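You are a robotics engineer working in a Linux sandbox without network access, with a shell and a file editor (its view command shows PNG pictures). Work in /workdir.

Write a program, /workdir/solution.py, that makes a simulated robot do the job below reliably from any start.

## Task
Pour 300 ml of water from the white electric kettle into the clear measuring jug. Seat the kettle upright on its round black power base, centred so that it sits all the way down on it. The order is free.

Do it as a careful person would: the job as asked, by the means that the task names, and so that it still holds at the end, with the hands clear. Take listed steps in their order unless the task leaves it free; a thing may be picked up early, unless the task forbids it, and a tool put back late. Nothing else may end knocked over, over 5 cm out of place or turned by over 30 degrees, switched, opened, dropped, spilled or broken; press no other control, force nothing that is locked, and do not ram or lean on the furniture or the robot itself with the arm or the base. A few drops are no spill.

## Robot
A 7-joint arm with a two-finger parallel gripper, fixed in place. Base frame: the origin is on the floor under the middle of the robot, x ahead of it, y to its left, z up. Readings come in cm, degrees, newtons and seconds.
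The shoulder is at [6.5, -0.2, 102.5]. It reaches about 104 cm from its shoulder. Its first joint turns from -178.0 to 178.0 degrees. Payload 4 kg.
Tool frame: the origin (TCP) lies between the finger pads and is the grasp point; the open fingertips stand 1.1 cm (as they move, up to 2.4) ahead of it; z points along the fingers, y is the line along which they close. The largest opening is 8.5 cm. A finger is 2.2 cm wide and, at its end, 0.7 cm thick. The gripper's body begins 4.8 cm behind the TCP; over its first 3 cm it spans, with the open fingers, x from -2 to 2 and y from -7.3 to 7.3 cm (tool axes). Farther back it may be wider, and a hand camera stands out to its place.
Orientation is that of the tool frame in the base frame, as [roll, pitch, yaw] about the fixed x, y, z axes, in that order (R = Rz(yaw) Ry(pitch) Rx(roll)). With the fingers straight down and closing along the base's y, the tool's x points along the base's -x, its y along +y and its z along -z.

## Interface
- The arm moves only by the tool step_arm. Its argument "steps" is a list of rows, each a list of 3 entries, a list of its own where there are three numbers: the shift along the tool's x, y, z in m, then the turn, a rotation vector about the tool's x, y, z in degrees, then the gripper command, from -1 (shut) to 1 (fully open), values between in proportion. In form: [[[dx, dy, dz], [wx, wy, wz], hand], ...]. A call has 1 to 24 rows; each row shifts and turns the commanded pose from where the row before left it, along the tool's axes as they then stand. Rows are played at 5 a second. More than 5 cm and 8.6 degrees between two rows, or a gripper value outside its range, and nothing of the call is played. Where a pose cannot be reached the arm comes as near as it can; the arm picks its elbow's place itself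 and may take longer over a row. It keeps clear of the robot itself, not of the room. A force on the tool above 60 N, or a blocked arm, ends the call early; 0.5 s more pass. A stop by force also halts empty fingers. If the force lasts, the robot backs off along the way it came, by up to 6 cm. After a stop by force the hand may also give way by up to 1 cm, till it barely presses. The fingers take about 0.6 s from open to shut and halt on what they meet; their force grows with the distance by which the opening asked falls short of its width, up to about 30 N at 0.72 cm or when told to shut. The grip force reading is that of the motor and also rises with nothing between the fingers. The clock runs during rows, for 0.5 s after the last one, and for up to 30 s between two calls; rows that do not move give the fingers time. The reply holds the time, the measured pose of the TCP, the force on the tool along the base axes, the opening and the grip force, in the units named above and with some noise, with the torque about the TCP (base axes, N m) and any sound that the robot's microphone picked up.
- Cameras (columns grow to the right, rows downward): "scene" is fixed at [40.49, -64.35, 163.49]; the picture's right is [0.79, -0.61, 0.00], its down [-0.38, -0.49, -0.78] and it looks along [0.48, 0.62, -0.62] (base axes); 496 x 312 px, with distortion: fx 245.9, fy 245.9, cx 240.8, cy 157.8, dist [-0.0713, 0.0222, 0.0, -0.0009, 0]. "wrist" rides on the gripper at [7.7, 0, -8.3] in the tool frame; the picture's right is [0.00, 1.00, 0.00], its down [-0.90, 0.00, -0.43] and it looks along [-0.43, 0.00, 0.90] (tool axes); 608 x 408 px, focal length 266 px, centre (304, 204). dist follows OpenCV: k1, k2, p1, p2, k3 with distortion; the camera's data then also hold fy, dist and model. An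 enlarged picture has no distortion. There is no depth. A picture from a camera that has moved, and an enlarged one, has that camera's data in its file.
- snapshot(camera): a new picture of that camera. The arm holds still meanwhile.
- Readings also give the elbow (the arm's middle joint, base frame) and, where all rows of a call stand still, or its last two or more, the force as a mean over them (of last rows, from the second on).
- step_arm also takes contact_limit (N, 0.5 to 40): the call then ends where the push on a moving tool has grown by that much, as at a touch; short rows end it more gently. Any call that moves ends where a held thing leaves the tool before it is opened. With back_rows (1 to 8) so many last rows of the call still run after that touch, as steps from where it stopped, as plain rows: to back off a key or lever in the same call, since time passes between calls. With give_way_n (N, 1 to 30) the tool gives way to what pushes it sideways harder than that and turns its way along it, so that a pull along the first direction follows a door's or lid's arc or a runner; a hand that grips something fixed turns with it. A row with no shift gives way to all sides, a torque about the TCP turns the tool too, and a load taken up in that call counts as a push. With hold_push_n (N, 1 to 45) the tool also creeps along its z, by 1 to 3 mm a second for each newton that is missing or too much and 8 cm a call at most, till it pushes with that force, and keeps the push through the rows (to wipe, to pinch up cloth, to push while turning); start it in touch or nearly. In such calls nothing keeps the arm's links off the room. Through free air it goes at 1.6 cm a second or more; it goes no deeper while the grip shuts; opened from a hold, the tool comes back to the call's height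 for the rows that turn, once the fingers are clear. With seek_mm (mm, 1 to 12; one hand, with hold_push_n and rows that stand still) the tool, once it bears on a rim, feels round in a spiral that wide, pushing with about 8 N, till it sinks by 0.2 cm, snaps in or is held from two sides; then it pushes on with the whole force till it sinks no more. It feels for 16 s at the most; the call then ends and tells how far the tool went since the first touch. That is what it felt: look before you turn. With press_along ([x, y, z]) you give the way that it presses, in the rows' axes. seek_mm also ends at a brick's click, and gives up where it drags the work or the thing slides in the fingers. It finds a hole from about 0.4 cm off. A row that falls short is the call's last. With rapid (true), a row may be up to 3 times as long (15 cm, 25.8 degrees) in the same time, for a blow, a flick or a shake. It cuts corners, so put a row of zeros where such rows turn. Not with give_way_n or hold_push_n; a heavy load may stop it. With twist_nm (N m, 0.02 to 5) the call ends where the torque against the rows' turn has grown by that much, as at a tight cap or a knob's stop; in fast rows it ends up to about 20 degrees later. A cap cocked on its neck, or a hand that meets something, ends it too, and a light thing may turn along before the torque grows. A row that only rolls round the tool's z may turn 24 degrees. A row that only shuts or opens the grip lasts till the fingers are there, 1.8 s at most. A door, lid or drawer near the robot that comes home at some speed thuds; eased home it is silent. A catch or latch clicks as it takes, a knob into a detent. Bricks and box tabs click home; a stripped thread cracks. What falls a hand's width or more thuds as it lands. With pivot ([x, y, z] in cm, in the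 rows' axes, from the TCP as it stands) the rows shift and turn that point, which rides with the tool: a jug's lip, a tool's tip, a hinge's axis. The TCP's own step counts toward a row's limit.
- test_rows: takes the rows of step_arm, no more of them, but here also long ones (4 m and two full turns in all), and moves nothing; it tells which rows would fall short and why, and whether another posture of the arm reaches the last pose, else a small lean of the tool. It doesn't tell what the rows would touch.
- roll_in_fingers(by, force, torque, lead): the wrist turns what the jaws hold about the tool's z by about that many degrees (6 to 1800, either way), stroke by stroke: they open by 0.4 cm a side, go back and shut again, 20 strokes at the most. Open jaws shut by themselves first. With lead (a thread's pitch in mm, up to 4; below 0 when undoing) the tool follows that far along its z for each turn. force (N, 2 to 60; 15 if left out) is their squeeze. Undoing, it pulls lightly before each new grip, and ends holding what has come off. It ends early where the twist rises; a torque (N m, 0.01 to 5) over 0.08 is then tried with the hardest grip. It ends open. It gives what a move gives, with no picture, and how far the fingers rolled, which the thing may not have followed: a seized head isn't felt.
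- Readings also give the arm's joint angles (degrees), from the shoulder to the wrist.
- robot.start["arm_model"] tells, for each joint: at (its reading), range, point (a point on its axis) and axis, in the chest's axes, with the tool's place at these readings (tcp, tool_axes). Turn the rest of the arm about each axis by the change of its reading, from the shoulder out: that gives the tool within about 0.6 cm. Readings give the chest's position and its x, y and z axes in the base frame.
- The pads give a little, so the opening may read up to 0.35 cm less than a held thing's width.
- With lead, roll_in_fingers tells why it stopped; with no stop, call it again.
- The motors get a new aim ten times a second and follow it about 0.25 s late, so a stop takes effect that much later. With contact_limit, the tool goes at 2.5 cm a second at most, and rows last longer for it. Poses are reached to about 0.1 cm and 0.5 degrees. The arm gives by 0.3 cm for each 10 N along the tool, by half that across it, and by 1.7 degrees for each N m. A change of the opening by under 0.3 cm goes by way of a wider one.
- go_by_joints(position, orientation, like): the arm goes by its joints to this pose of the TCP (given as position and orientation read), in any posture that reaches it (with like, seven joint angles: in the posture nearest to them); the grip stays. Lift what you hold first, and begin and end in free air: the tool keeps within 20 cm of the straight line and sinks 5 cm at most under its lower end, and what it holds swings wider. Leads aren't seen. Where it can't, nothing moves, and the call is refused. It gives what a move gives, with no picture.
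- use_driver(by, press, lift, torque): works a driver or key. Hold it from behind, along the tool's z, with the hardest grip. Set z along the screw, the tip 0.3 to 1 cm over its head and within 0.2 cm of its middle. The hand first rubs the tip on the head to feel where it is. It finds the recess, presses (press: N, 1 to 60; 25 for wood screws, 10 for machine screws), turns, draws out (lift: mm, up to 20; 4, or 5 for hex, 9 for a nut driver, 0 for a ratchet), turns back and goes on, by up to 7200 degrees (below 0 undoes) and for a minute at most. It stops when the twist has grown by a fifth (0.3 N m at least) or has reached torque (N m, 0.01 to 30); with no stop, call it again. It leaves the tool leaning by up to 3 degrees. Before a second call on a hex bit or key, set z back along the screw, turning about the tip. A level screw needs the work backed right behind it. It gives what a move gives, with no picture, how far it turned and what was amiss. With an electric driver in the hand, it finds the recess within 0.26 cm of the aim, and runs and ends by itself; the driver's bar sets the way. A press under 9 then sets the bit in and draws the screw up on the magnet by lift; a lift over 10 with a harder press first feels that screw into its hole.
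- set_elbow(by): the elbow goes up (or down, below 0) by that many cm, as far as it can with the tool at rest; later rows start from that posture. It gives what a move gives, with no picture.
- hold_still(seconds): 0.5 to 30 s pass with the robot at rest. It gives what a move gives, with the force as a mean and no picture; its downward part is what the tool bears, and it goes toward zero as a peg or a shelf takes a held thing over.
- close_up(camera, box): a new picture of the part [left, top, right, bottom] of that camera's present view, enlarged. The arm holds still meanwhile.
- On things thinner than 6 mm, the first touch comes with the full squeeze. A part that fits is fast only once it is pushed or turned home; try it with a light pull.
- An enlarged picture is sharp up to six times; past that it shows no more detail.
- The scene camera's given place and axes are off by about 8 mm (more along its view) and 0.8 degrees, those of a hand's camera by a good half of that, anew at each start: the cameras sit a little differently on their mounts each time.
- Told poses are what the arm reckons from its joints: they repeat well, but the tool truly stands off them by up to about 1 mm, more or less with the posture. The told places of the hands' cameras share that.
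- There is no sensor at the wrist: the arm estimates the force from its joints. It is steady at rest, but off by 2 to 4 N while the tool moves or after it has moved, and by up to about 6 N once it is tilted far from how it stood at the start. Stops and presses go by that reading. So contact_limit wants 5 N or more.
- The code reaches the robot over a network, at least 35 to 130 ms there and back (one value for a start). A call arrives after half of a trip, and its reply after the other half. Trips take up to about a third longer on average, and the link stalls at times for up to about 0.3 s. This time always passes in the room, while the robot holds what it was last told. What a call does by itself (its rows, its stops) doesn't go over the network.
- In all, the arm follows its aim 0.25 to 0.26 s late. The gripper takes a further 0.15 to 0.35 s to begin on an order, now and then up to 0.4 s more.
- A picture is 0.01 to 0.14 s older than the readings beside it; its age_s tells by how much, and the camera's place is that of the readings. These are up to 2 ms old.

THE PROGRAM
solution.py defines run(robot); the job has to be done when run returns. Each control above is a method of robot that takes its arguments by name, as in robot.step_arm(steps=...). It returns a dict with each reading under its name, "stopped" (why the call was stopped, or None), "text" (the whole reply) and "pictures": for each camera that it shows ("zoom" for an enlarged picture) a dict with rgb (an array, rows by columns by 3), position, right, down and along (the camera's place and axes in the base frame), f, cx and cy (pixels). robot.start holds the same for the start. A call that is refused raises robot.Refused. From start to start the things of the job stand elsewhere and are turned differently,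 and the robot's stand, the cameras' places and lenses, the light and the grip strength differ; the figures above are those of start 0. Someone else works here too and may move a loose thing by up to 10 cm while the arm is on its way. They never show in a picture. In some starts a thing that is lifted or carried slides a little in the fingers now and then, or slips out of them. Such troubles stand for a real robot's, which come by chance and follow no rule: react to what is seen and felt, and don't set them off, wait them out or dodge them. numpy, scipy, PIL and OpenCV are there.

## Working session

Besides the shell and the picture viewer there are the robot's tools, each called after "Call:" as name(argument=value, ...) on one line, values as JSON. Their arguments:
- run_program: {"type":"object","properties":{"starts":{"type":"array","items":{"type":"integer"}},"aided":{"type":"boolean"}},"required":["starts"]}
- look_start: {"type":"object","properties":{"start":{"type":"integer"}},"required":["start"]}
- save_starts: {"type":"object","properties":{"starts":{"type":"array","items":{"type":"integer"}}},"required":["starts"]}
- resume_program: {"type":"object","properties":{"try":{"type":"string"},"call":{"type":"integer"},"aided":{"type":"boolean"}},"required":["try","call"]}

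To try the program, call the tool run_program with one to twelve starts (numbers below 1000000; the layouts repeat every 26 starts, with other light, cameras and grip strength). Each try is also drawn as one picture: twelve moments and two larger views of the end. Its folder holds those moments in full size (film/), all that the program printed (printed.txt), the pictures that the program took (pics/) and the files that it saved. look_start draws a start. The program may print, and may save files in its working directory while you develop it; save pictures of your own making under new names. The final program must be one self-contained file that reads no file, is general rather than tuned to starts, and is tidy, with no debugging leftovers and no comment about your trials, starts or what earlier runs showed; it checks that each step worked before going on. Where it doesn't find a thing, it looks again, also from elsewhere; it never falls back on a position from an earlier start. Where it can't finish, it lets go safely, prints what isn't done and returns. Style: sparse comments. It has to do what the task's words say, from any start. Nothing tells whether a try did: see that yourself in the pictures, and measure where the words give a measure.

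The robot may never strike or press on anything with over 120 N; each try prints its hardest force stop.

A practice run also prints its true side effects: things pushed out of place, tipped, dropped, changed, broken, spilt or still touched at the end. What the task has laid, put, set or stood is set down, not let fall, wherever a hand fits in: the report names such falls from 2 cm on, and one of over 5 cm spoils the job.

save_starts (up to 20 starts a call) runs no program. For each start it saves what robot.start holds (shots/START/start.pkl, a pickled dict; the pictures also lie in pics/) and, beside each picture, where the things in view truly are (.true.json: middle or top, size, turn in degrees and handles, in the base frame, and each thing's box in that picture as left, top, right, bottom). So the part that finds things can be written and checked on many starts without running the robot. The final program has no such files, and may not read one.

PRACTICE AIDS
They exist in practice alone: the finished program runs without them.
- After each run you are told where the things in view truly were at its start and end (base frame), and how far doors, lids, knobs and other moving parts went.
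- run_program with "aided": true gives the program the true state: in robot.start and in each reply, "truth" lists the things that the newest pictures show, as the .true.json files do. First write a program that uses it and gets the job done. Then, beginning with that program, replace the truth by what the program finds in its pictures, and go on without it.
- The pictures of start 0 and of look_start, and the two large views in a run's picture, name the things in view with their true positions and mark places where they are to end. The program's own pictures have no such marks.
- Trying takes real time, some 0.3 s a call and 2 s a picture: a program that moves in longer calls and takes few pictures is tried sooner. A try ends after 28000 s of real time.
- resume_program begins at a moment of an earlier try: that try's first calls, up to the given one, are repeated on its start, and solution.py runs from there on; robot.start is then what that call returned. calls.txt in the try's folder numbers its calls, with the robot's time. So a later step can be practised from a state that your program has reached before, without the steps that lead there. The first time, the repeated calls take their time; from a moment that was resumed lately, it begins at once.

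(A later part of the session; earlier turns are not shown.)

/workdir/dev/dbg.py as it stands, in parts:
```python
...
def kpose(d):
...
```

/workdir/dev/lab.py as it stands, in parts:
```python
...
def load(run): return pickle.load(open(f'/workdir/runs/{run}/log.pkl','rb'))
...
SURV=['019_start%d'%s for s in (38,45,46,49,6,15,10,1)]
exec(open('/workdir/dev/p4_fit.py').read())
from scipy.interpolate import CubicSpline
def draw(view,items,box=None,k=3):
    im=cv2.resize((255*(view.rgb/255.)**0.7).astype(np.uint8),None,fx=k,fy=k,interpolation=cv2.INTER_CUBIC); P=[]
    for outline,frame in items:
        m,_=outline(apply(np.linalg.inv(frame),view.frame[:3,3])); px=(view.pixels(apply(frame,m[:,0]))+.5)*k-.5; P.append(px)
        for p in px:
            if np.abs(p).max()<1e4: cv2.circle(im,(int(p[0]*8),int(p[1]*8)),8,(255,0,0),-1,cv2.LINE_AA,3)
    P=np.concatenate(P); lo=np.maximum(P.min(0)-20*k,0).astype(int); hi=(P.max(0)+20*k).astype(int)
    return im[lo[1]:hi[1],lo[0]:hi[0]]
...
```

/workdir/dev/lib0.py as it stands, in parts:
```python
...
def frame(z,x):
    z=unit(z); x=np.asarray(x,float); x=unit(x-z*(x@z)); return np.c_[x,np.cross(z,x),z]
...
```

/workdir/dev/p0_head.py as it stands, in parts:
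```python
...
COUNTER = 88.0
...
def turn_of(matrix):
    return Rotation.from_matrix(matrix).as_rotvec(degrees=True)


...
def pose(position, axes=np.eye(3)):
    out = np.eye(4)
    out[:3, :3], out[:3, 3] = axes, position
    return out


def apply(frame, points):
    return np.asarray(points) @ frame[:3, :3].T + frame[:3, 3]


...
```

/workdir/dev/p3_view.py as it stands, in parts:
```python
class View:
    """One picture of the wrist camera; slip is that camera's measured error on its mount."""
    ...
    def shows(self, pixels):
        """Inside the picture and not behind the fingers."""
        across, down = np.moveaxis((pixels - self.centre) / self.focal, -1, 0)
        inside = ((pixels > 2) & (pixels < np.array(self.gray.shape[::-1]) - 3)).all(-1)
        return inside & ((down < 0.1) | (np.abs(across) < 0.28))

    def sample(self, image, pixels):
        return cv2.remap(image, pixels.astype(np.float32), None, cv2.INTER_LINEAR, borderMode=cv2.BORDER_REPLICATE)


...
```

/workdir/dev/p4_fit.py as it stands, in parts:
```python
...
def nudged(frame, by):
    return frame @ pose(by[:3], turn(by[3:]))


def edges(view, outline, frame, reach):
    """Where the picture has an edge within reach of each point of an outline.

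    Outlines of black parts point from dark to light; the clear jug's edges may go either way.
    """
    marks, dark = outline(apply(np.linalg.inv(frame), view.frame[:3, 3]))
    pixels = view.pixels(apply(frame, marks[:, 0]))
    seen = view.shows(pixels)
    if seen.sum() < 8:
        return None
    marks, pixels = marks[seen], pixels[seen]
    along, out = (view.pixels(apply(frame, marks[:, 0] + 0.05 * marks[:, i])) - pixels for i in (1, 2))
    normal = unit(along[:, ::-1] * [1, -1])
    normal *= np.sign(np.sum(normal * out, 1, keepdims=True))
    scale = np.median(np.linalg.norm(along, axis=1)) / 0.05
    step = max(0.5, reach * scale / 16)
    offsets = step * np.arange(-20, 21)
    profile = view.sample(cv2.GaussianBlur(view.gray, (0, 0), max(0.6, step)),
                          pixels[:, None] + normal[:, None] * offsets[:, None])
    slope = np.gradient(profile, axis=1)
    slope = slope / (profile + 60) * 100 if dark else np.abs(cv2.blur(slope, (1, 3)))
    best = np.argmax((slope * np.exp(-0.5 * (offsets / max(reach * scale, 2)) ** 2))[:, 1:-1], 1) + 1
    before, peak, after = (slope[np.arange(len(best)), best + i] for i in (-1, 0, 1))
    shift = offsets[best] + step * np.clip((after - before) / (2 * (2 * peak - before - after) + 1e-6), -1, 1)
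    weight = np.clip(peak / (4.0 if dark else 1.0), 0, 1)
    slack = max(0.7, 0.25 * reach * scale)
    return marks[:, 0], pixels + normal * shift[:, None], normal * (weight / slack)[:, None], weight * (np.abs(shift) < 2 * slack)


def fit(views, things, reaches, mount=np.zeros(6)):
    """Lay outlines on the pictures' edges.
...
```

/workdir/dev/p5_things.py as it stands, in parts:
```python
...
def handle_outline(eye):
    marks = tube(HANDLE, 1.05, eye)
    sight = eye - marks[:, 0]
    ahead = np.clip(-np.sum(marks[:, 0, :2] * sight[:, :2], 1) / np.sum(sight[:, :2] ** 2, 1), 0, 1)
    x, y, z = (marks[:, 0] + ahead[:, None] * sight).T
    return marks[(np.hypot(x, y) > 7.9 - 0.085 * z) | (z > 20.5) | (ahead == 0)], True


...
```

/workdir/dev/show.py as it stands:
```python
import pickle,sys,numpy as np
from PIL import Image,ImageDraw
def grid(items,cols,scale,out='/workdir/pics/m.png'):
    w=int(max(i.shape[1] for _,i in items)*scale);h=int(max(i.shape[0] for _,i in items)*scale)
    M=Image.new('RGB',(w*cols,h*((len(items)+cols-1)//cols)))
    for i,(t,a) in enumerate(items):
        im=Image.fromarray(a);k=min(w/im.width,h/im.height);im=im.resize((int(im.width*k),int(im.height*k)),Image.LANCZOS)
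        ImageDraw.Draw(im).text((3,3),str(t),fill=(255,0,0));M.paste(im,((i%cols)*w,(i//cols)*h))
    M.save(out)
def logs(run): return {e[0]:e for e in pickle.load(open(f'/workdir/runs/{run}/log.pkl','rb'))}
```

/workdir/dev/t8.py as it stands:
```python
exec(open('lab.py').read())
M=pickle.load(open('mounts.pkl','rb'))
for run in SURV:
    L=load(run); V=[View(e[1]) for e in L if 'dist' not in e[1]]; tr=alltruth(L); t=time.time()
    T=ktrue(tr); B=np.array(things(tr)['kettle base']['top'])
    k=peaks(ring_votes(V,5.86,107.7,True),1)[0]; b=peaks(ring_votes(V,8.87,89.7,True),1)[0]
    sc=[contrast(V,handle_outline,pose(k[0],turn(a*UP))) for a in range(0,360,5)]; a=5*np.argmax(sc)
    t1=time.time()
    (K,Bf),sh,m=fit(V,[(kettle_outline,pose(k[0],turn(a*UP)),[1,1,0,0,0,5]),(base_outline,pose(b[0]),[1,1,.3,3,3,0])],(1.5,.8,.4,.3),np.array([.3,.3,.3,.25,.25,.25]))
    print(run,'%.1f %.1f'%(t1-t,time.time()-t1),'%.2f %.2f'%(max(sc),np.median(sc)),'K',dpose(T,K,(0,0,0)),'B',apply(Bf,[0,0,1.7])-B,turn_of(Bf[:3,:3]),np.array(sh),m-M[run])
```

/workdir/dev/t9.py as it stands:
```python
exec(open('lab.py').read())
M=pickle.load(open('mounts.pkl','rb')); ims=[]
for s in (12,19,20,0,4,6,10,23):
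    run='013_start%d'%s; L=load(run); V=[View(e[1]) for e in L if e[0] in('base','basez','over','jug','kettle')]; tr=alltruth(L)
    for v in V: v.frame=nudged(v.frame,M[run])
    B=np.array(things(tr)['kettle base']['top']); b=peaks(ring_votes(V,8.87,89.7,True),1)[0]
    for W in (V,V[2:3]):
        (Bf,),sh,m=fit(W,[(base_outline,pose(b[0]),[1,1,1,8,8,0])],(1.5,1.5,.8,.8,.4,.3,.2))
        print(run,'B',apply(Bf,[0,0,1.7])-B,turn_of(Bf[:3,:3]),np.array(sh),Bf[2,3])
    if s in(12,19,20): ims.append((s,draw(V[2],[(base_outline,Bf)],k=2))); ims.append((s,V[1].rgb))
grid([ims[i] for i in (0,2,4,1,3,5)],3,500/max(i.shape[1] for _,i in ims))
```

View /workdir/pics/m.png

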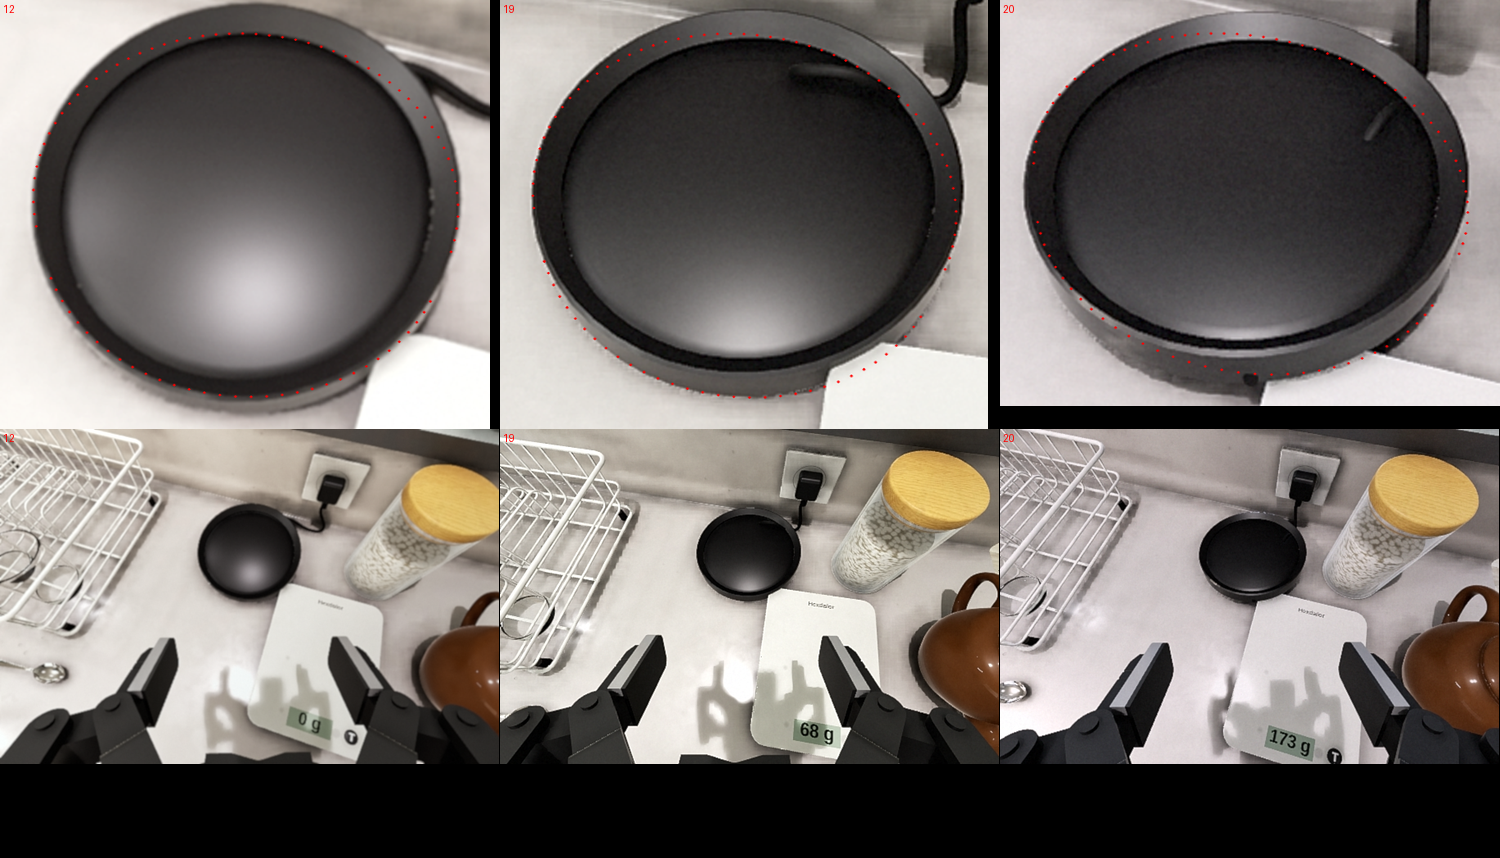

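```bash
cd /workdir/dev; python3 - <<'E'
s=open('p4_fit.py').read()
s=s.replace('''    slope = np.gradient(profile, axis=1)
    slope = slope / (profile + 60) * 100 if dark else np.abs(cv2.blur(slope, (1, 3)))
''','''    if dark:
        light = np.maximum(profile.max(1, keepdims=True), 0.4 * np.median(view.gray[::4, ::4]))
        slope = np.gradient(np.maximum(profile / light, 0.33), axis=1) / 0.04
    else:
        slope = np.abs(cv2.blur(np.gradient(profile, axis=1), (1, 3)))
''').replace("weight = np.clip(peak / (4.0 if dark else 1.0), 0, 1)","weight = np.clip(peak, 0, 1)")
open('p4_fit.py','w').write(s)
E
python3 t9.py; python3 t8.py
```

```text
013_start12 B [-0.08  0.08 -0.11] [ -0.74 -11.98   0.  ] [0.78] 89.22362249534024
013_start12 B [-0.41 -0.19  0.31] [  0.24 -11.6    0.  ] [0.82] 89.64452200995518
013_start19 B [-0.33 -0.1   0.38] [-2.42 -2.44  0.  ] [0.82] 88.68746760270523
013_start19 B [-0.41 -0.21 -0.05] [4.39 5.59 0.  ] [0.53] 88.2587680957612
013_start20 B [-0.   -0.06 -0.38] [3.31 0.24 0.  ] [0.53] 88.52541276101874
013_start20 B [-0.43 -0.35  0.27] [5.97 6.58 0.  ] [0.51] 89.18894241385442
013_start0 B [-0.16 -0.03  0.11] [-0.45 -1.14  0.  ] [0.71] 88.11088986753103
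013_start0 B [-0.27 -0.12  0.37] [-0.36 -0.07  0.  ] [0.94] 88.37293184622047
013_start4 B [-0.23 -0.01  0.13] [ 0.35 -0.7   0.  ] [0.95] 88.1302949948875
013_start4 B [-0.31 -0.14  0.38] [0.37 0.29 0.  ] [0.93] 88.37802464215582
013_start6 B [-0.03  0.25 -0.03] [-1.69 -0.26  0.  ] [0.76] 87.96777038498145
013_start6 B [-0.18  0.26  0.18] [-0.48  0.14  0.  ] [0.87] 88.17970965191037
013_start10 B [-0.35 -0.17  0.31] [ 0.27 -0.68  0.  ] [0.91] 88.31381831831355
013_start10 B [-0.42 -0.24  0.5 ] [0.02 0.19 0.  ] [0.97] 88.50028922764396
013_start23 B [0.01 0.02 0.07] [-0.46 -1.33  0.  ] [0.85] 88.06930813849058
013_start23 B [-0.23  0.07  0.6 ] [ 0.15 -0.02  0.  ] [0.94] 88.59886622030938
019_start38 0.5 0.5 0.54 -0.00 K r 0 0 0 s 0.0 -0.1 0.0 B [-0.2   0.01  0.15] [ -0.35 -12.11   0.  ] [0.85 0.9 ] [ 0.24  0.03  0.27  0.08 -0.29  0.05]
019_start45 0.5 0.4 0.41 -0.00 K r 0 0 0 s -0.1 0.1 0.0 B [-0.08  0.27  0.2 ] [-2.61 -4.09  0.  ] [0.78 0.8 ] [-0.07 -0.19 -0.01 -0.1   0.   -0.21]
019_start46 0.5 0.4 0.45 -0.00 K r 0 0 0 s -0.0 0.1 0.0 B [-0.44 -0.19 -0.16] [-4.06 -2.76  0.  ] [0.8  0.62] [-0.07 -0.15  0.04 -0.24  0.18 -0.04]
019_start49 0.4 0.4 0.52 -0.00 K r 0 0 0 s -0.1 0.1 0.0 B [-0.09  0.24  0.25] [-0.93 -0.38  0.  ] [0.83 0.99] [-0.09 -0.23 -0.09 -0.2   0.04 -0.07]
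019_start6 0.5 0.6 0.34 -0.01 K r 0 0 0 s -0.0 -0.1 0.0 B [0.17 0.01 0.01] [-1.27 -0.36  0.  ] [0.71 0.89] [-0.14  0.04 -0.09  0.12  0.08 -0.03]
019_start15 0.5 0.3 0.36 -0.00 K r 0 0 0 s -0.0 0.0 0.0 B [-0.13 -0.01  0.2 ] [ 0.06 -0.92  0.  ] [0.75 0.97] [-0.09 -0.08 -0.08 -0.06  0.08  0.03]
019_start10 0.5 0.4 0.55 -0.00 K r 0 0 0 s 0.2 0.1 0.0 B [-0.63 -0.26  0.4 ] [ 0.82 -0.97  0.  ] [0.85 0.98] [-0.13 -0.1  -0.05 -0.32  0.1  -0.05]
019_start1 0.5 0.3 0.27 -0.00 K r 0 0 0 s 0.1 -0.1 0.0 B [-0.15 -0.02  0.19] [ 0.95 -1.6   0.  ] [0.62 0.98] [ 0.2   0.   -0.01  0.04 -0.19 -0.03]
```

```bash
cd /workdir/dev; cat > p6_tall.py <<'E'


def tall_things(views):
    """Rows of x, y and top for what stands well above the counter, by comparing neighbouring views."""
    heights = np.r_[0, 30, 50, 65, 75, 82, np.arange(COUNTER - 1, COUNTER + 27, 1.3)]
    details = [cv2.GaussianBlur(v.gray, (0, 0), 1) - cv2.GaussianBlur(v.gray, (0, 0), 3) for v in views]
    places = np.array([view.frame[:3, 3] for view in views])
    pixels = np.stack(np.meshgrid(*(np.arange(0, n, 2) for n in views[0].gray.shape[::-1])), -1)
    clouds = []
    for view, detail, eye in zip(views, details, places):
        rays = (np.dstack([(pixels - view.centre) / view.focal, np.ones(pixels.shape[:2])]) @ view.frame[:3, :3].T)
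        rays = (rays / np.maximum(-rays[..., 2:], 0.1)).astype(np.float32)
        own, scores = detail[::2, ::2], []
        for height in heights:
            points, total = eye + rays * (eye[2] - height), 0
            for i in np.argsort(np.linalg.norm(places - eye, axis=1))[1:4]:
                there = views[i].pixels(points)
                other = views[i].sample(details[i], there) * views[i].shows(there)
                total = total + cv2.blur(2 * own * other, (5, 5)) / (cv2.blur(own ** 2 + other ** 2, (5, 5)) + 8)
            scores.append(total / 3)
        scores = np.array(scores)
        top = heights[scores.argmax(0)]
        sure = (scores.max(0) > np.maximum(0.5, scores[heights < COUNTER + 5].max(0) + 0.2)) & view.shows(pixels)
        clouds.append(eye + rays[sure] * (eye[2] - top[sure, None]))
    cells = [np.unique(np.round(cloud / 2), axis=0) for cloud in clouds]
    cells, counts = np.unique(np.concatenate(cells), axis=0, return_counts=True)
    cells = 2 * cells[counts >= 2][::-1]
    return cells[np.unique(cells[:, :2], axis=0, return_index=True)[1]]
E
echo "exec(open('/workdir/dev/p6_tall.py').read())" >> lab.py
cat >> lab.py <<'E'
def topmap(V,posts,extra=()):
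    P=np.dstack([GRID,np.full(GRID.shape[:2],88.)]); acc=[]
    for v in V:
        px=v.pixels(P); im=v.sample(v.rgb,px).astype(float); im[~v.shows(px)]=np.nan; acc.append(im)
    import warnings; warnings.simplefilter('ignore')
    im=np.nan_to_num(np.nanmedian(acc,0)).astype(np.uint8); im=cv2.resize(im,None,fx=1.5,fy=1.5)
    f=lambda p:(int((p[0]-5)/CELL*1.5),int((p[1]+80)/CELL*1.5))
    for p in posts: cv2.circle(im,f(p),2,(0,160,0) if p[2]<97 else (0,0,255) if p[2]<103 else (255,0,0),-1)
    for a,b,c in extra: cv2.line(im,f(a),f(b),c,2)
    return np.ascontiguousarray(im.transpose(1,0,2)[::-1,::-1])
E
cat > t10.py <<'E'
exec(open('lab.py').read())
M=pickle.load(open('mounts.pkl','rb')); ims=[]; out={}
for run in SURV:
    L=load(run); V=[View(e[1]) for e in L[2:]]; t=time.time()
    for v in V: v.frame=nudged(v.frame,M[run])
    P=tall_things(V); print(run,len(P),time.time()-t); ims.append((run,topmap(V,P))); out[run]=P
grid(ims[:6],3,0.85); pickle.dump(out,open('posts.pkl','wb'))
E
python3 t10.py
```

```text
019_start38 73 3.990607261657715
019_start45 146 3.9102234840393066
019_start46 108 3.8257896900177
019_start49 87 3.822068929672241
019_start6 115 3.8932301998138428
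019_start15 141 3.8790359497070312
019_start10 165 4.100358247756958
019_start1 146 4.0738019943237305
```

View /workdir/pics/m.png

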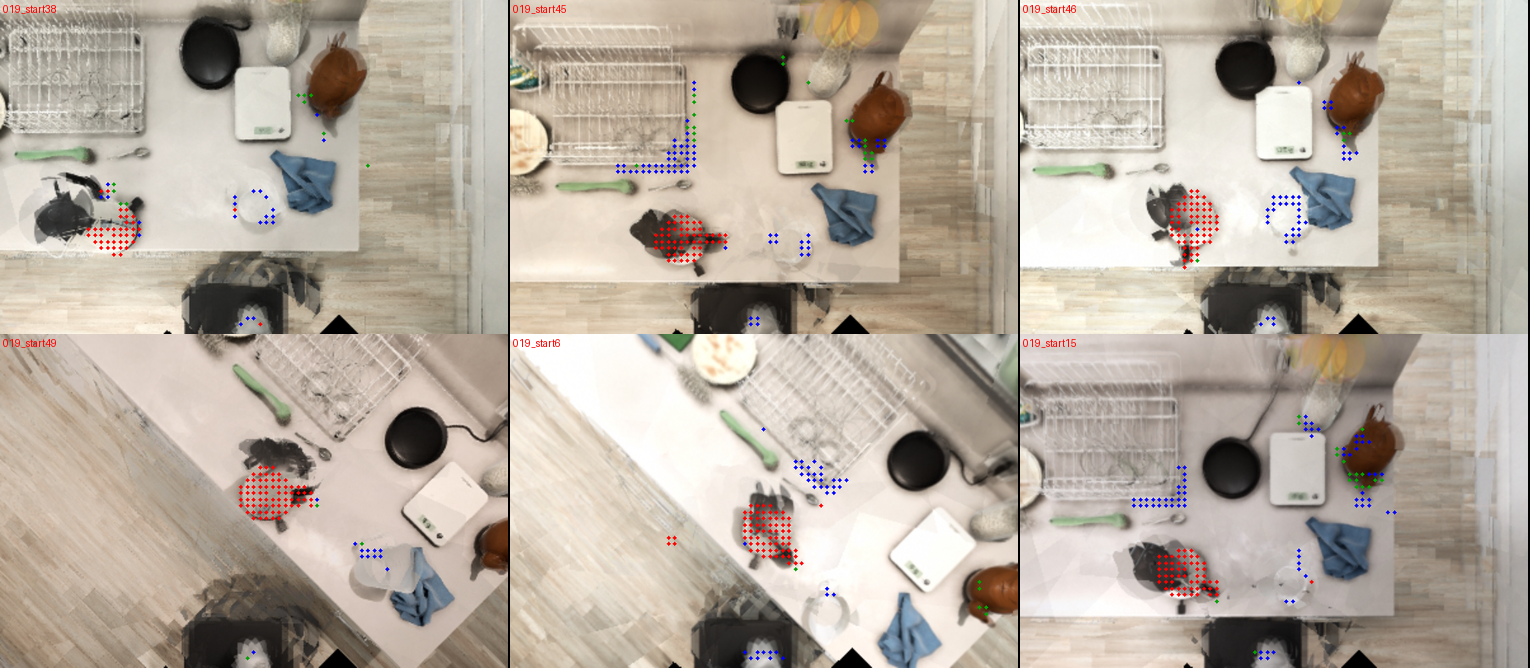

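```bash
cd /workdir/dev; cat > p6_tall.py <<'E'


def tall_things(views):
    """Rows of x, y and top for what stands well above the counter, by comparing neighbouring views."""
    heights = np.r_[0, 30, 50, 65, 75, 82, np.arange(COUNTER - 1, COUNTER + 24, 1.2)]
    details = [cv2.GaussianBlur(v.gray, (0, 0), 1) - cv2.GaussianBlur(v.gray, (0, 0), 3) for v in views]
    aims = np.array([apply(view.frame, [0, 0, 90]) for view in views])
    pixels = np.stack(np.meshgrid(*(np.arange(0, n, 2) for n in views[0].gray.shape[::-1])), -1)
    cells = []
    for view, detail, aim in zip(views, details, aims):
        rays = np.dstack([(pixels - view.centre) / view.focal, np.ones(pixels.shape[:2])]) @ view.frame[:3, :3].T
        rays /= np.maximum(-rays[..., 2:], 0.1)
        eye, own, scores = view.frame[:3, 3], detail[::2, ::2], []
        for height in heights:
            total = count = 0
            for i in np.argsort(np.linalg.norm(aims - aim, axis=1))[1:4]:
                there = views[i].pixels(eye + rays * (eye[2] - height))
                other, seen = views[i].sample(details[i], there), views[i].shows(there)
                total += seen * cv2.blur(2 * own * other, (5, 5)) / (cv2.blur(own ** 2 + other ** 2, (5, 5)) + 8)
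                count += seen
            scores.append(total / np.maximum(count, 1.6))
        scores = np.array(scores)
        top = heights[scores.argmax(0)]
        sure = (scores.max(0) > np.maximum(0.45, scores[heights < COUNTER + 5].max(0) + 0.15)) & view.shows(pixels)
        cells.append(np.unique(np.round((eye + rays[sure] * (eye[2] - top[sure, None])) / 2), axis=0))
    cells, counts = np.unique(np.concatenate(cells), axis=0, return_counts=True)
    cells = 2 * cells[counts >= 2][::-1]
    return cells[np.unique(cells[:, :2], axis=0, return_index=True)[1]]
E
python3 t10.py
```

```text
019_start38 622 4.2773847579956055
019_start45 802 4.083677291870117
019_start46 670 4.014495849609375
019_start49 471 3.987859010696411
019_start6 656 3.9615724086761475
019_start15 712 3.873749256134033
019_start10 644 3.8858888149261475
019_start1 724 3.9091005325317383
```

View /workdir/pics/m.png

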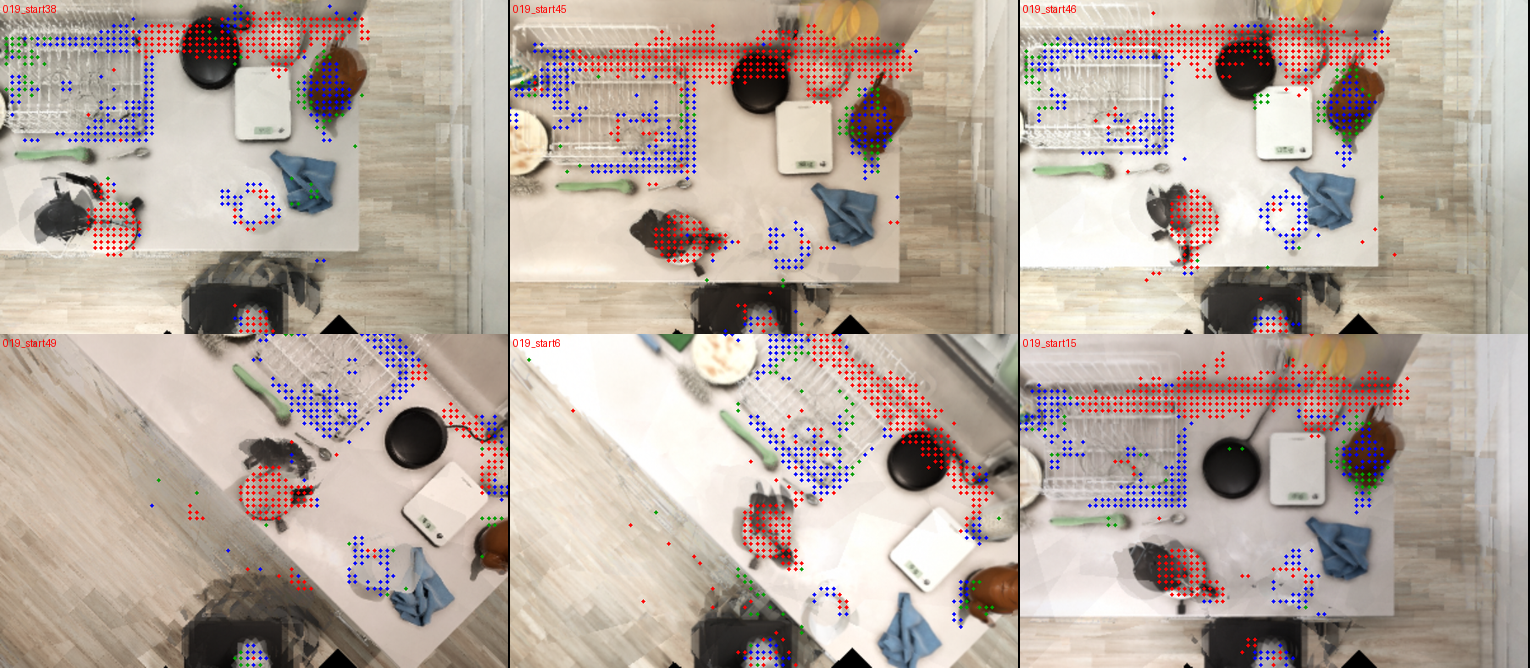

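```bash
cd /workdir/dev; cat > t11.py <<'E'
exec(open('lab.py').read())
M=pickle.load(open('mounts.pkl','rb')); ims=[]
# lines in the x-z plane of horizontal edges along y
import sys
for run,tags in (('013_start19',('base','over')),('019_start45',('s42_5',)),('018_start28',())):
    L=load(run)
    for e in L:
        if e[0] in tags:
            v=View(e[1]); v.frame=nudged(v.frame,M[run]); eye=v.frame[:3,3]
            X=np.arange(80,135,.05); P=np.stack(np.broadcast_arrays(X[None],np.arange(8,16,.5)[:,None],88.),-1); px=v.pixels(P)
            g=v.sample(v.gray,px); g[~v.shows(px)]=np.nan; g=np.nanmean(g,0); d=np.gradient(cv2.GaussianBlur(g[None],(0,0),3)[0])
            k=[i for i in range(8,len(X)-8) if abs(d[i])==np.abs(d[i-8:i+9]).max() and abs(d[i])>.35]
            print(run,e[0],eye,[(round(X[i],1),round(float(d[i]),1),'x@108.3=%.1f x@104.5=%.1f'%tuple(eye[0]+(X[i]-eye[0])*(eye[2]-z)/(eye[2]-88) for z in (108.3,104.5))) for i in k])
            ims.append((e[0],v.rgb[:220,120:500]))
d=pickle.load(open('../shots/19/start.pkl','rb')); ims.append(('scene',d['pictures']['scene']['rgb']))
grid(ims,2,1.4)
E
python3 t11.py 2>&1 | grep -v Warn
```

```text
  g=v.sample(v.gray,px); g[~v.shows(px)]=np.nan; g=np.nanmean(g,0); d=np.gradient(cv2.GaussianBlur(g[None],(0,0),3)[0])
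013_start19 over [ 40.86   7.84 147.32] [(np.float64(80.4), -0.5, 'x@108.3=66.9 x@104.5=69.4'), (np.float64(81.7), -0.4, 'x@108.3=67.8 x@104.5=70.4'), (np.float64(85.8), 0.4, 'x@108.3=70.5 x@104.5=73.3'), (np.float64(87.4), 0.7, 'x@108.3=71.5 x@104.5=74.5'), (np.float64(88.0), 0.5, 'x@108.3=71.9 x@104.5=74.9'), (np.float64(89.4), 0.5, 'x@108.3=72.8 x@104.5=75.9'), (np.float64(90.7), -1.1, 'x@108.3=73.7 x@104.5=76.9'), (np.float64(92.4), 4.2, 'x@108.3=74.8 x@104.5=78.1'), (np.float64(92.9), -4.4, 'x@108.3=75.1 x@104.5=78.4'), (np.float64(94.7), 1.4, 'x@108.3=76.3 x@104.5=79.7'), (np.float64(96.1), 0.8, 'x@108.3=77.2 x@104.5=80.7'), (np.float64(98.0), -0.8, 'x@108.3=78.5 x@104.5=82.1'), (np.float64(108.4), -0.8, 'x@108.3=85.3 x@104.5=89.7')]
013_start19 base [ 61.    -3.37 122.08] [(np.float64(80.7), -0.8, 'x@108.3=69.0 x@104.5=71.2'), (np.float64(82.1), -0.4, 'x@108.3=69.5 x@104.5=71.9'), (np.float64(82.8), -0.5, 'x@108.3=69.8 x@104.5=72.3'), (np.float64(85.8), 0.4, 'x@108.3=71.0 x@104.5=73.8'), (np.float64(87.5), 0.8, 'x@108.3=71.7 x@104.5=74.7'), (np.float64(88.5), 0.8, 'x@108.3=72.1 x@104.5=75.2'), (np.float64(89.5), 0.6, 'x@108.3=72.5 x@104.5=75.7'), (np.float64(90.3), 0.4, 'x@108.3=72.8 x@104.5=76.1'), (np.float64(91.4), -1.2, 'x@108.3=73.3 x@104.5=76.7'), (np.float64(93.4), -4.2, 'x@108.3=74.1 x@104.5=77.7'), (np.float64(94.6), 1.2, 'x@108.3=74.6 x@104.5=78.3'), (np.float64(96.4), 0.9, 'x@108.3=75.3 x@104.5=79.3'), (np.float64(98.6), -0.9, 'x@108.3=76.2 x@104.5=80.4'), (np.float64(115.9), -0.6, 'x@108.3=83.2 x@104.5=89.3')]
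019_start45 s42_5 [ 42.58   3.14 144.35] [(np.float64(87.0), 0.4, 'x@108.3=71.0 x@104.5=74.0'), (np.float64(88.2), 0.7, 'x@108.3=71.8 x@104.5=74.9'), (np.float64(90.0), 0.4, 'x@108.3=72.9 x@104.5=76.1'), (np.float64(90.8), -1.0, 'x@108.3=73.5 x@104.5=76.7'), (np.float64(92.5), 3.1, 'x@108.3=74.5 x@104.5=77.9'), (np.float64(93.0), -3.4, 'x@108.3=74.8 x@104.5=78.2'), (np.float64(95.2), 1.3, 'x@108.3=76.2 x@104.5=79.8'), (np.float64(109.2), -0.5, 'x@108.3=85.2 x@104.5=89.7'), (np.float64(111.3), -8.0, 'x@108.3=86.5 x@104.5=91.2'), (np.float64(116.0), 5.4, 'x@108.3=89.6 x@104.5=94.5'), (np.float64(118.4), -0.7, 'x@108.3=91.1 x@104.5=96.2'), (np.float64(119.0), -0.6, 'x@108.3=91.5 x@104.5=96.7'), (np.float64(121.8), 0.6, 'x@108.3=93.3 x@104.5=98.6'), (np.float64(123.8), 0.5, 'x@108.3=94.5 x@104.5=100.0'), (np.float64(125.4), 0.4, 'x@108.3=95.6 x@104.5=101.1'), (np.float64(127.1), 0.7, 'x@108.3=96.7 x@104.5=102.4'), (np.float64(128.1), -4.1, 'x@108.3=97.3 x@104.5=103.1'), (np.float64(128.8), 2.9, 'x@108.3=97.8 x@104.5=103.6'), (np.float64(134.5), -1.7, 'x@108.3=101.4 x@104.5=107.6')]
```

View /workdir/pics/m.png

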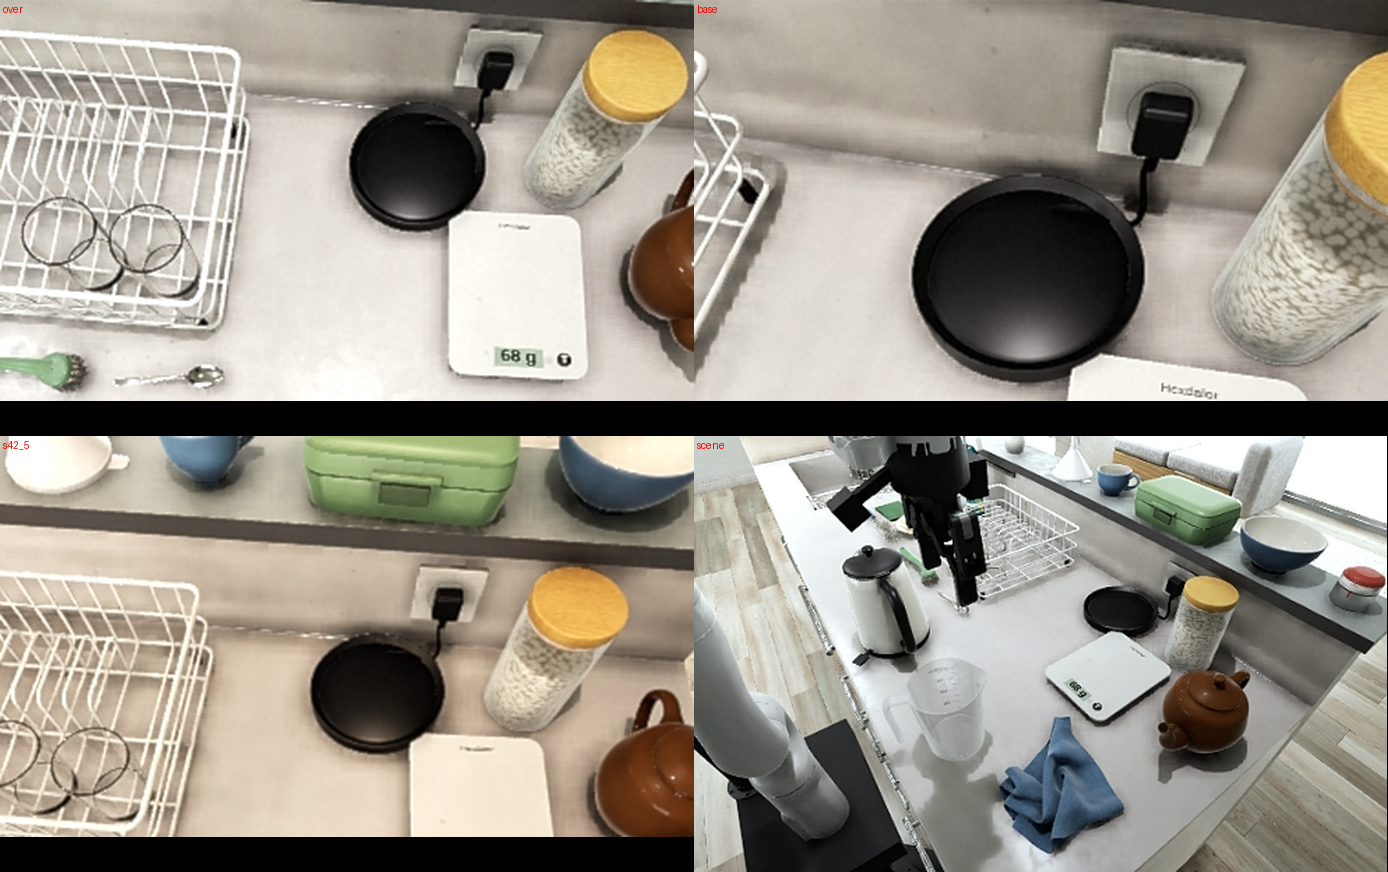

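```bash
cd /workdir/dev; sed -i 's/return inside & ((down < 0.1) | (np.abs(across) < 0.28))/return inside \& ((down < 0.1 + 0.5 * np.maximum(0, np.abs(across) - 0.55)) | (np.abs(across) < 0.28))/' p3_view.py
cat > t12.py <<'E'
exec(open('lab.py').read())
M=pickle.load(open('mounts.pkl','rb')); ims=[]
rng=np.random.default_rng(0)
def tool(e): return pose(e[2],Rotation.from_euler('xyz',e[3],degrees=True).as_matrix())
for s in (2,28,54,80):
    run='018_start%d'%s; L=load(run)
    for i in (3,7,11):
        e=L[i]; T=kpose({'truth':L[i+1][5]})
        if T is None: continue
        v=View(e[1]); v.frame=nudged(v.frame,M[run])
        P=pose([11,0,11.3]); T0=nudged(T@P,rng.normal(size=6)*[.3,.3,.3,2,2,4])
        def outline(eye):
            m,d=handle_outline(eye+P[:3,3]); m=m.copy(); m[:,0]-=P[:3,3]; return m,d
        (F,),sh,_=fit([v],[(outline,T0,[.5,.5,.5,4,4,6])],(1,.6,.3,.15,.1)); F=F@np.linalg.inv(P)
        D=np.linalg.inv(T)@F
        print(run,i,'rot',turn_of(D[:3,:3]),'foot',D[:3,3],'handle',apply(D,P[:3,3])-P[:3,3],np.array(sh))
        if i==7: ims.append((s,draw(v,[(kettle_outline,F)],k=1)))
grid(ims,2,1)
E
python3 t12.py
```

```text
018_start2 3 rot [2.11 1.41 2.43] foot [-0.1  -0.28  0.55] handle [ 0.17 -0.22  0.27] [0.86]
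018_start2 7 rot [-3.25 -2.61 -7.1 ] foot [ 0.58  1.07 -0.02] handle [0.01 0.39 0.49] [0.84]
018_start2 11 rot [2.06 1.26 1.94] foot [-0.01 -0.26  0.52] handle [ 0.23 -0.28  0.27] [0.87]
018_start28 3 rot [1.44 0.61 1.1 ] foot [ 0.22 -0.5   0.36] handle [ 0.34 -0.57  0.24] [0.84]
018_start28 7 rot [-2.56 -2.63 -6.44] foot [ 0.81  0.55 -0.09] handle [ 0.24 -0.14  0.42] [0.84]
018_start28 11 rot [2.78 1.14 2.12] foot [ 0.11 -0.63  0.49] handle [ 0.34 -0.76  0.27] [0.84]
018_start54 3 rot [-0.02 -1.17 -2.33] foot [ 0.46 -0.39  0.19] handle [ 0.22 -0.82  0.41] [0.81]
018_start54 7 rot [ -0.71  -1.78 -13.68] foot [0.93 2.09 0.03] handle [ 0.29 -0.33  0.38] [0.78]
018_start54 11 rot [2.55 0.85 1.27] foot [ 0.03 -0.78  0.44] handle [ 0.19 -1.04  0.27] [0.84]
018_start80 3 rot [ 0.51 -1.21 -2.25] foot [ 0.96 -0.66  0.33] handle [ 0.7  -1.19  0.56] [0.75]
018_start80 7 rot [-1.57 -2.03 -6.22] foot [1.15 0.04 0.11] handle [ 0.69 -0.82  0.51] [0.84]
018_start80 11 rot [-2.98 -1.93 -2.22] foot [ 0.85 -1.06  0.34] handle [ 0.47 -0.88  0.7 ] [0.62]
```

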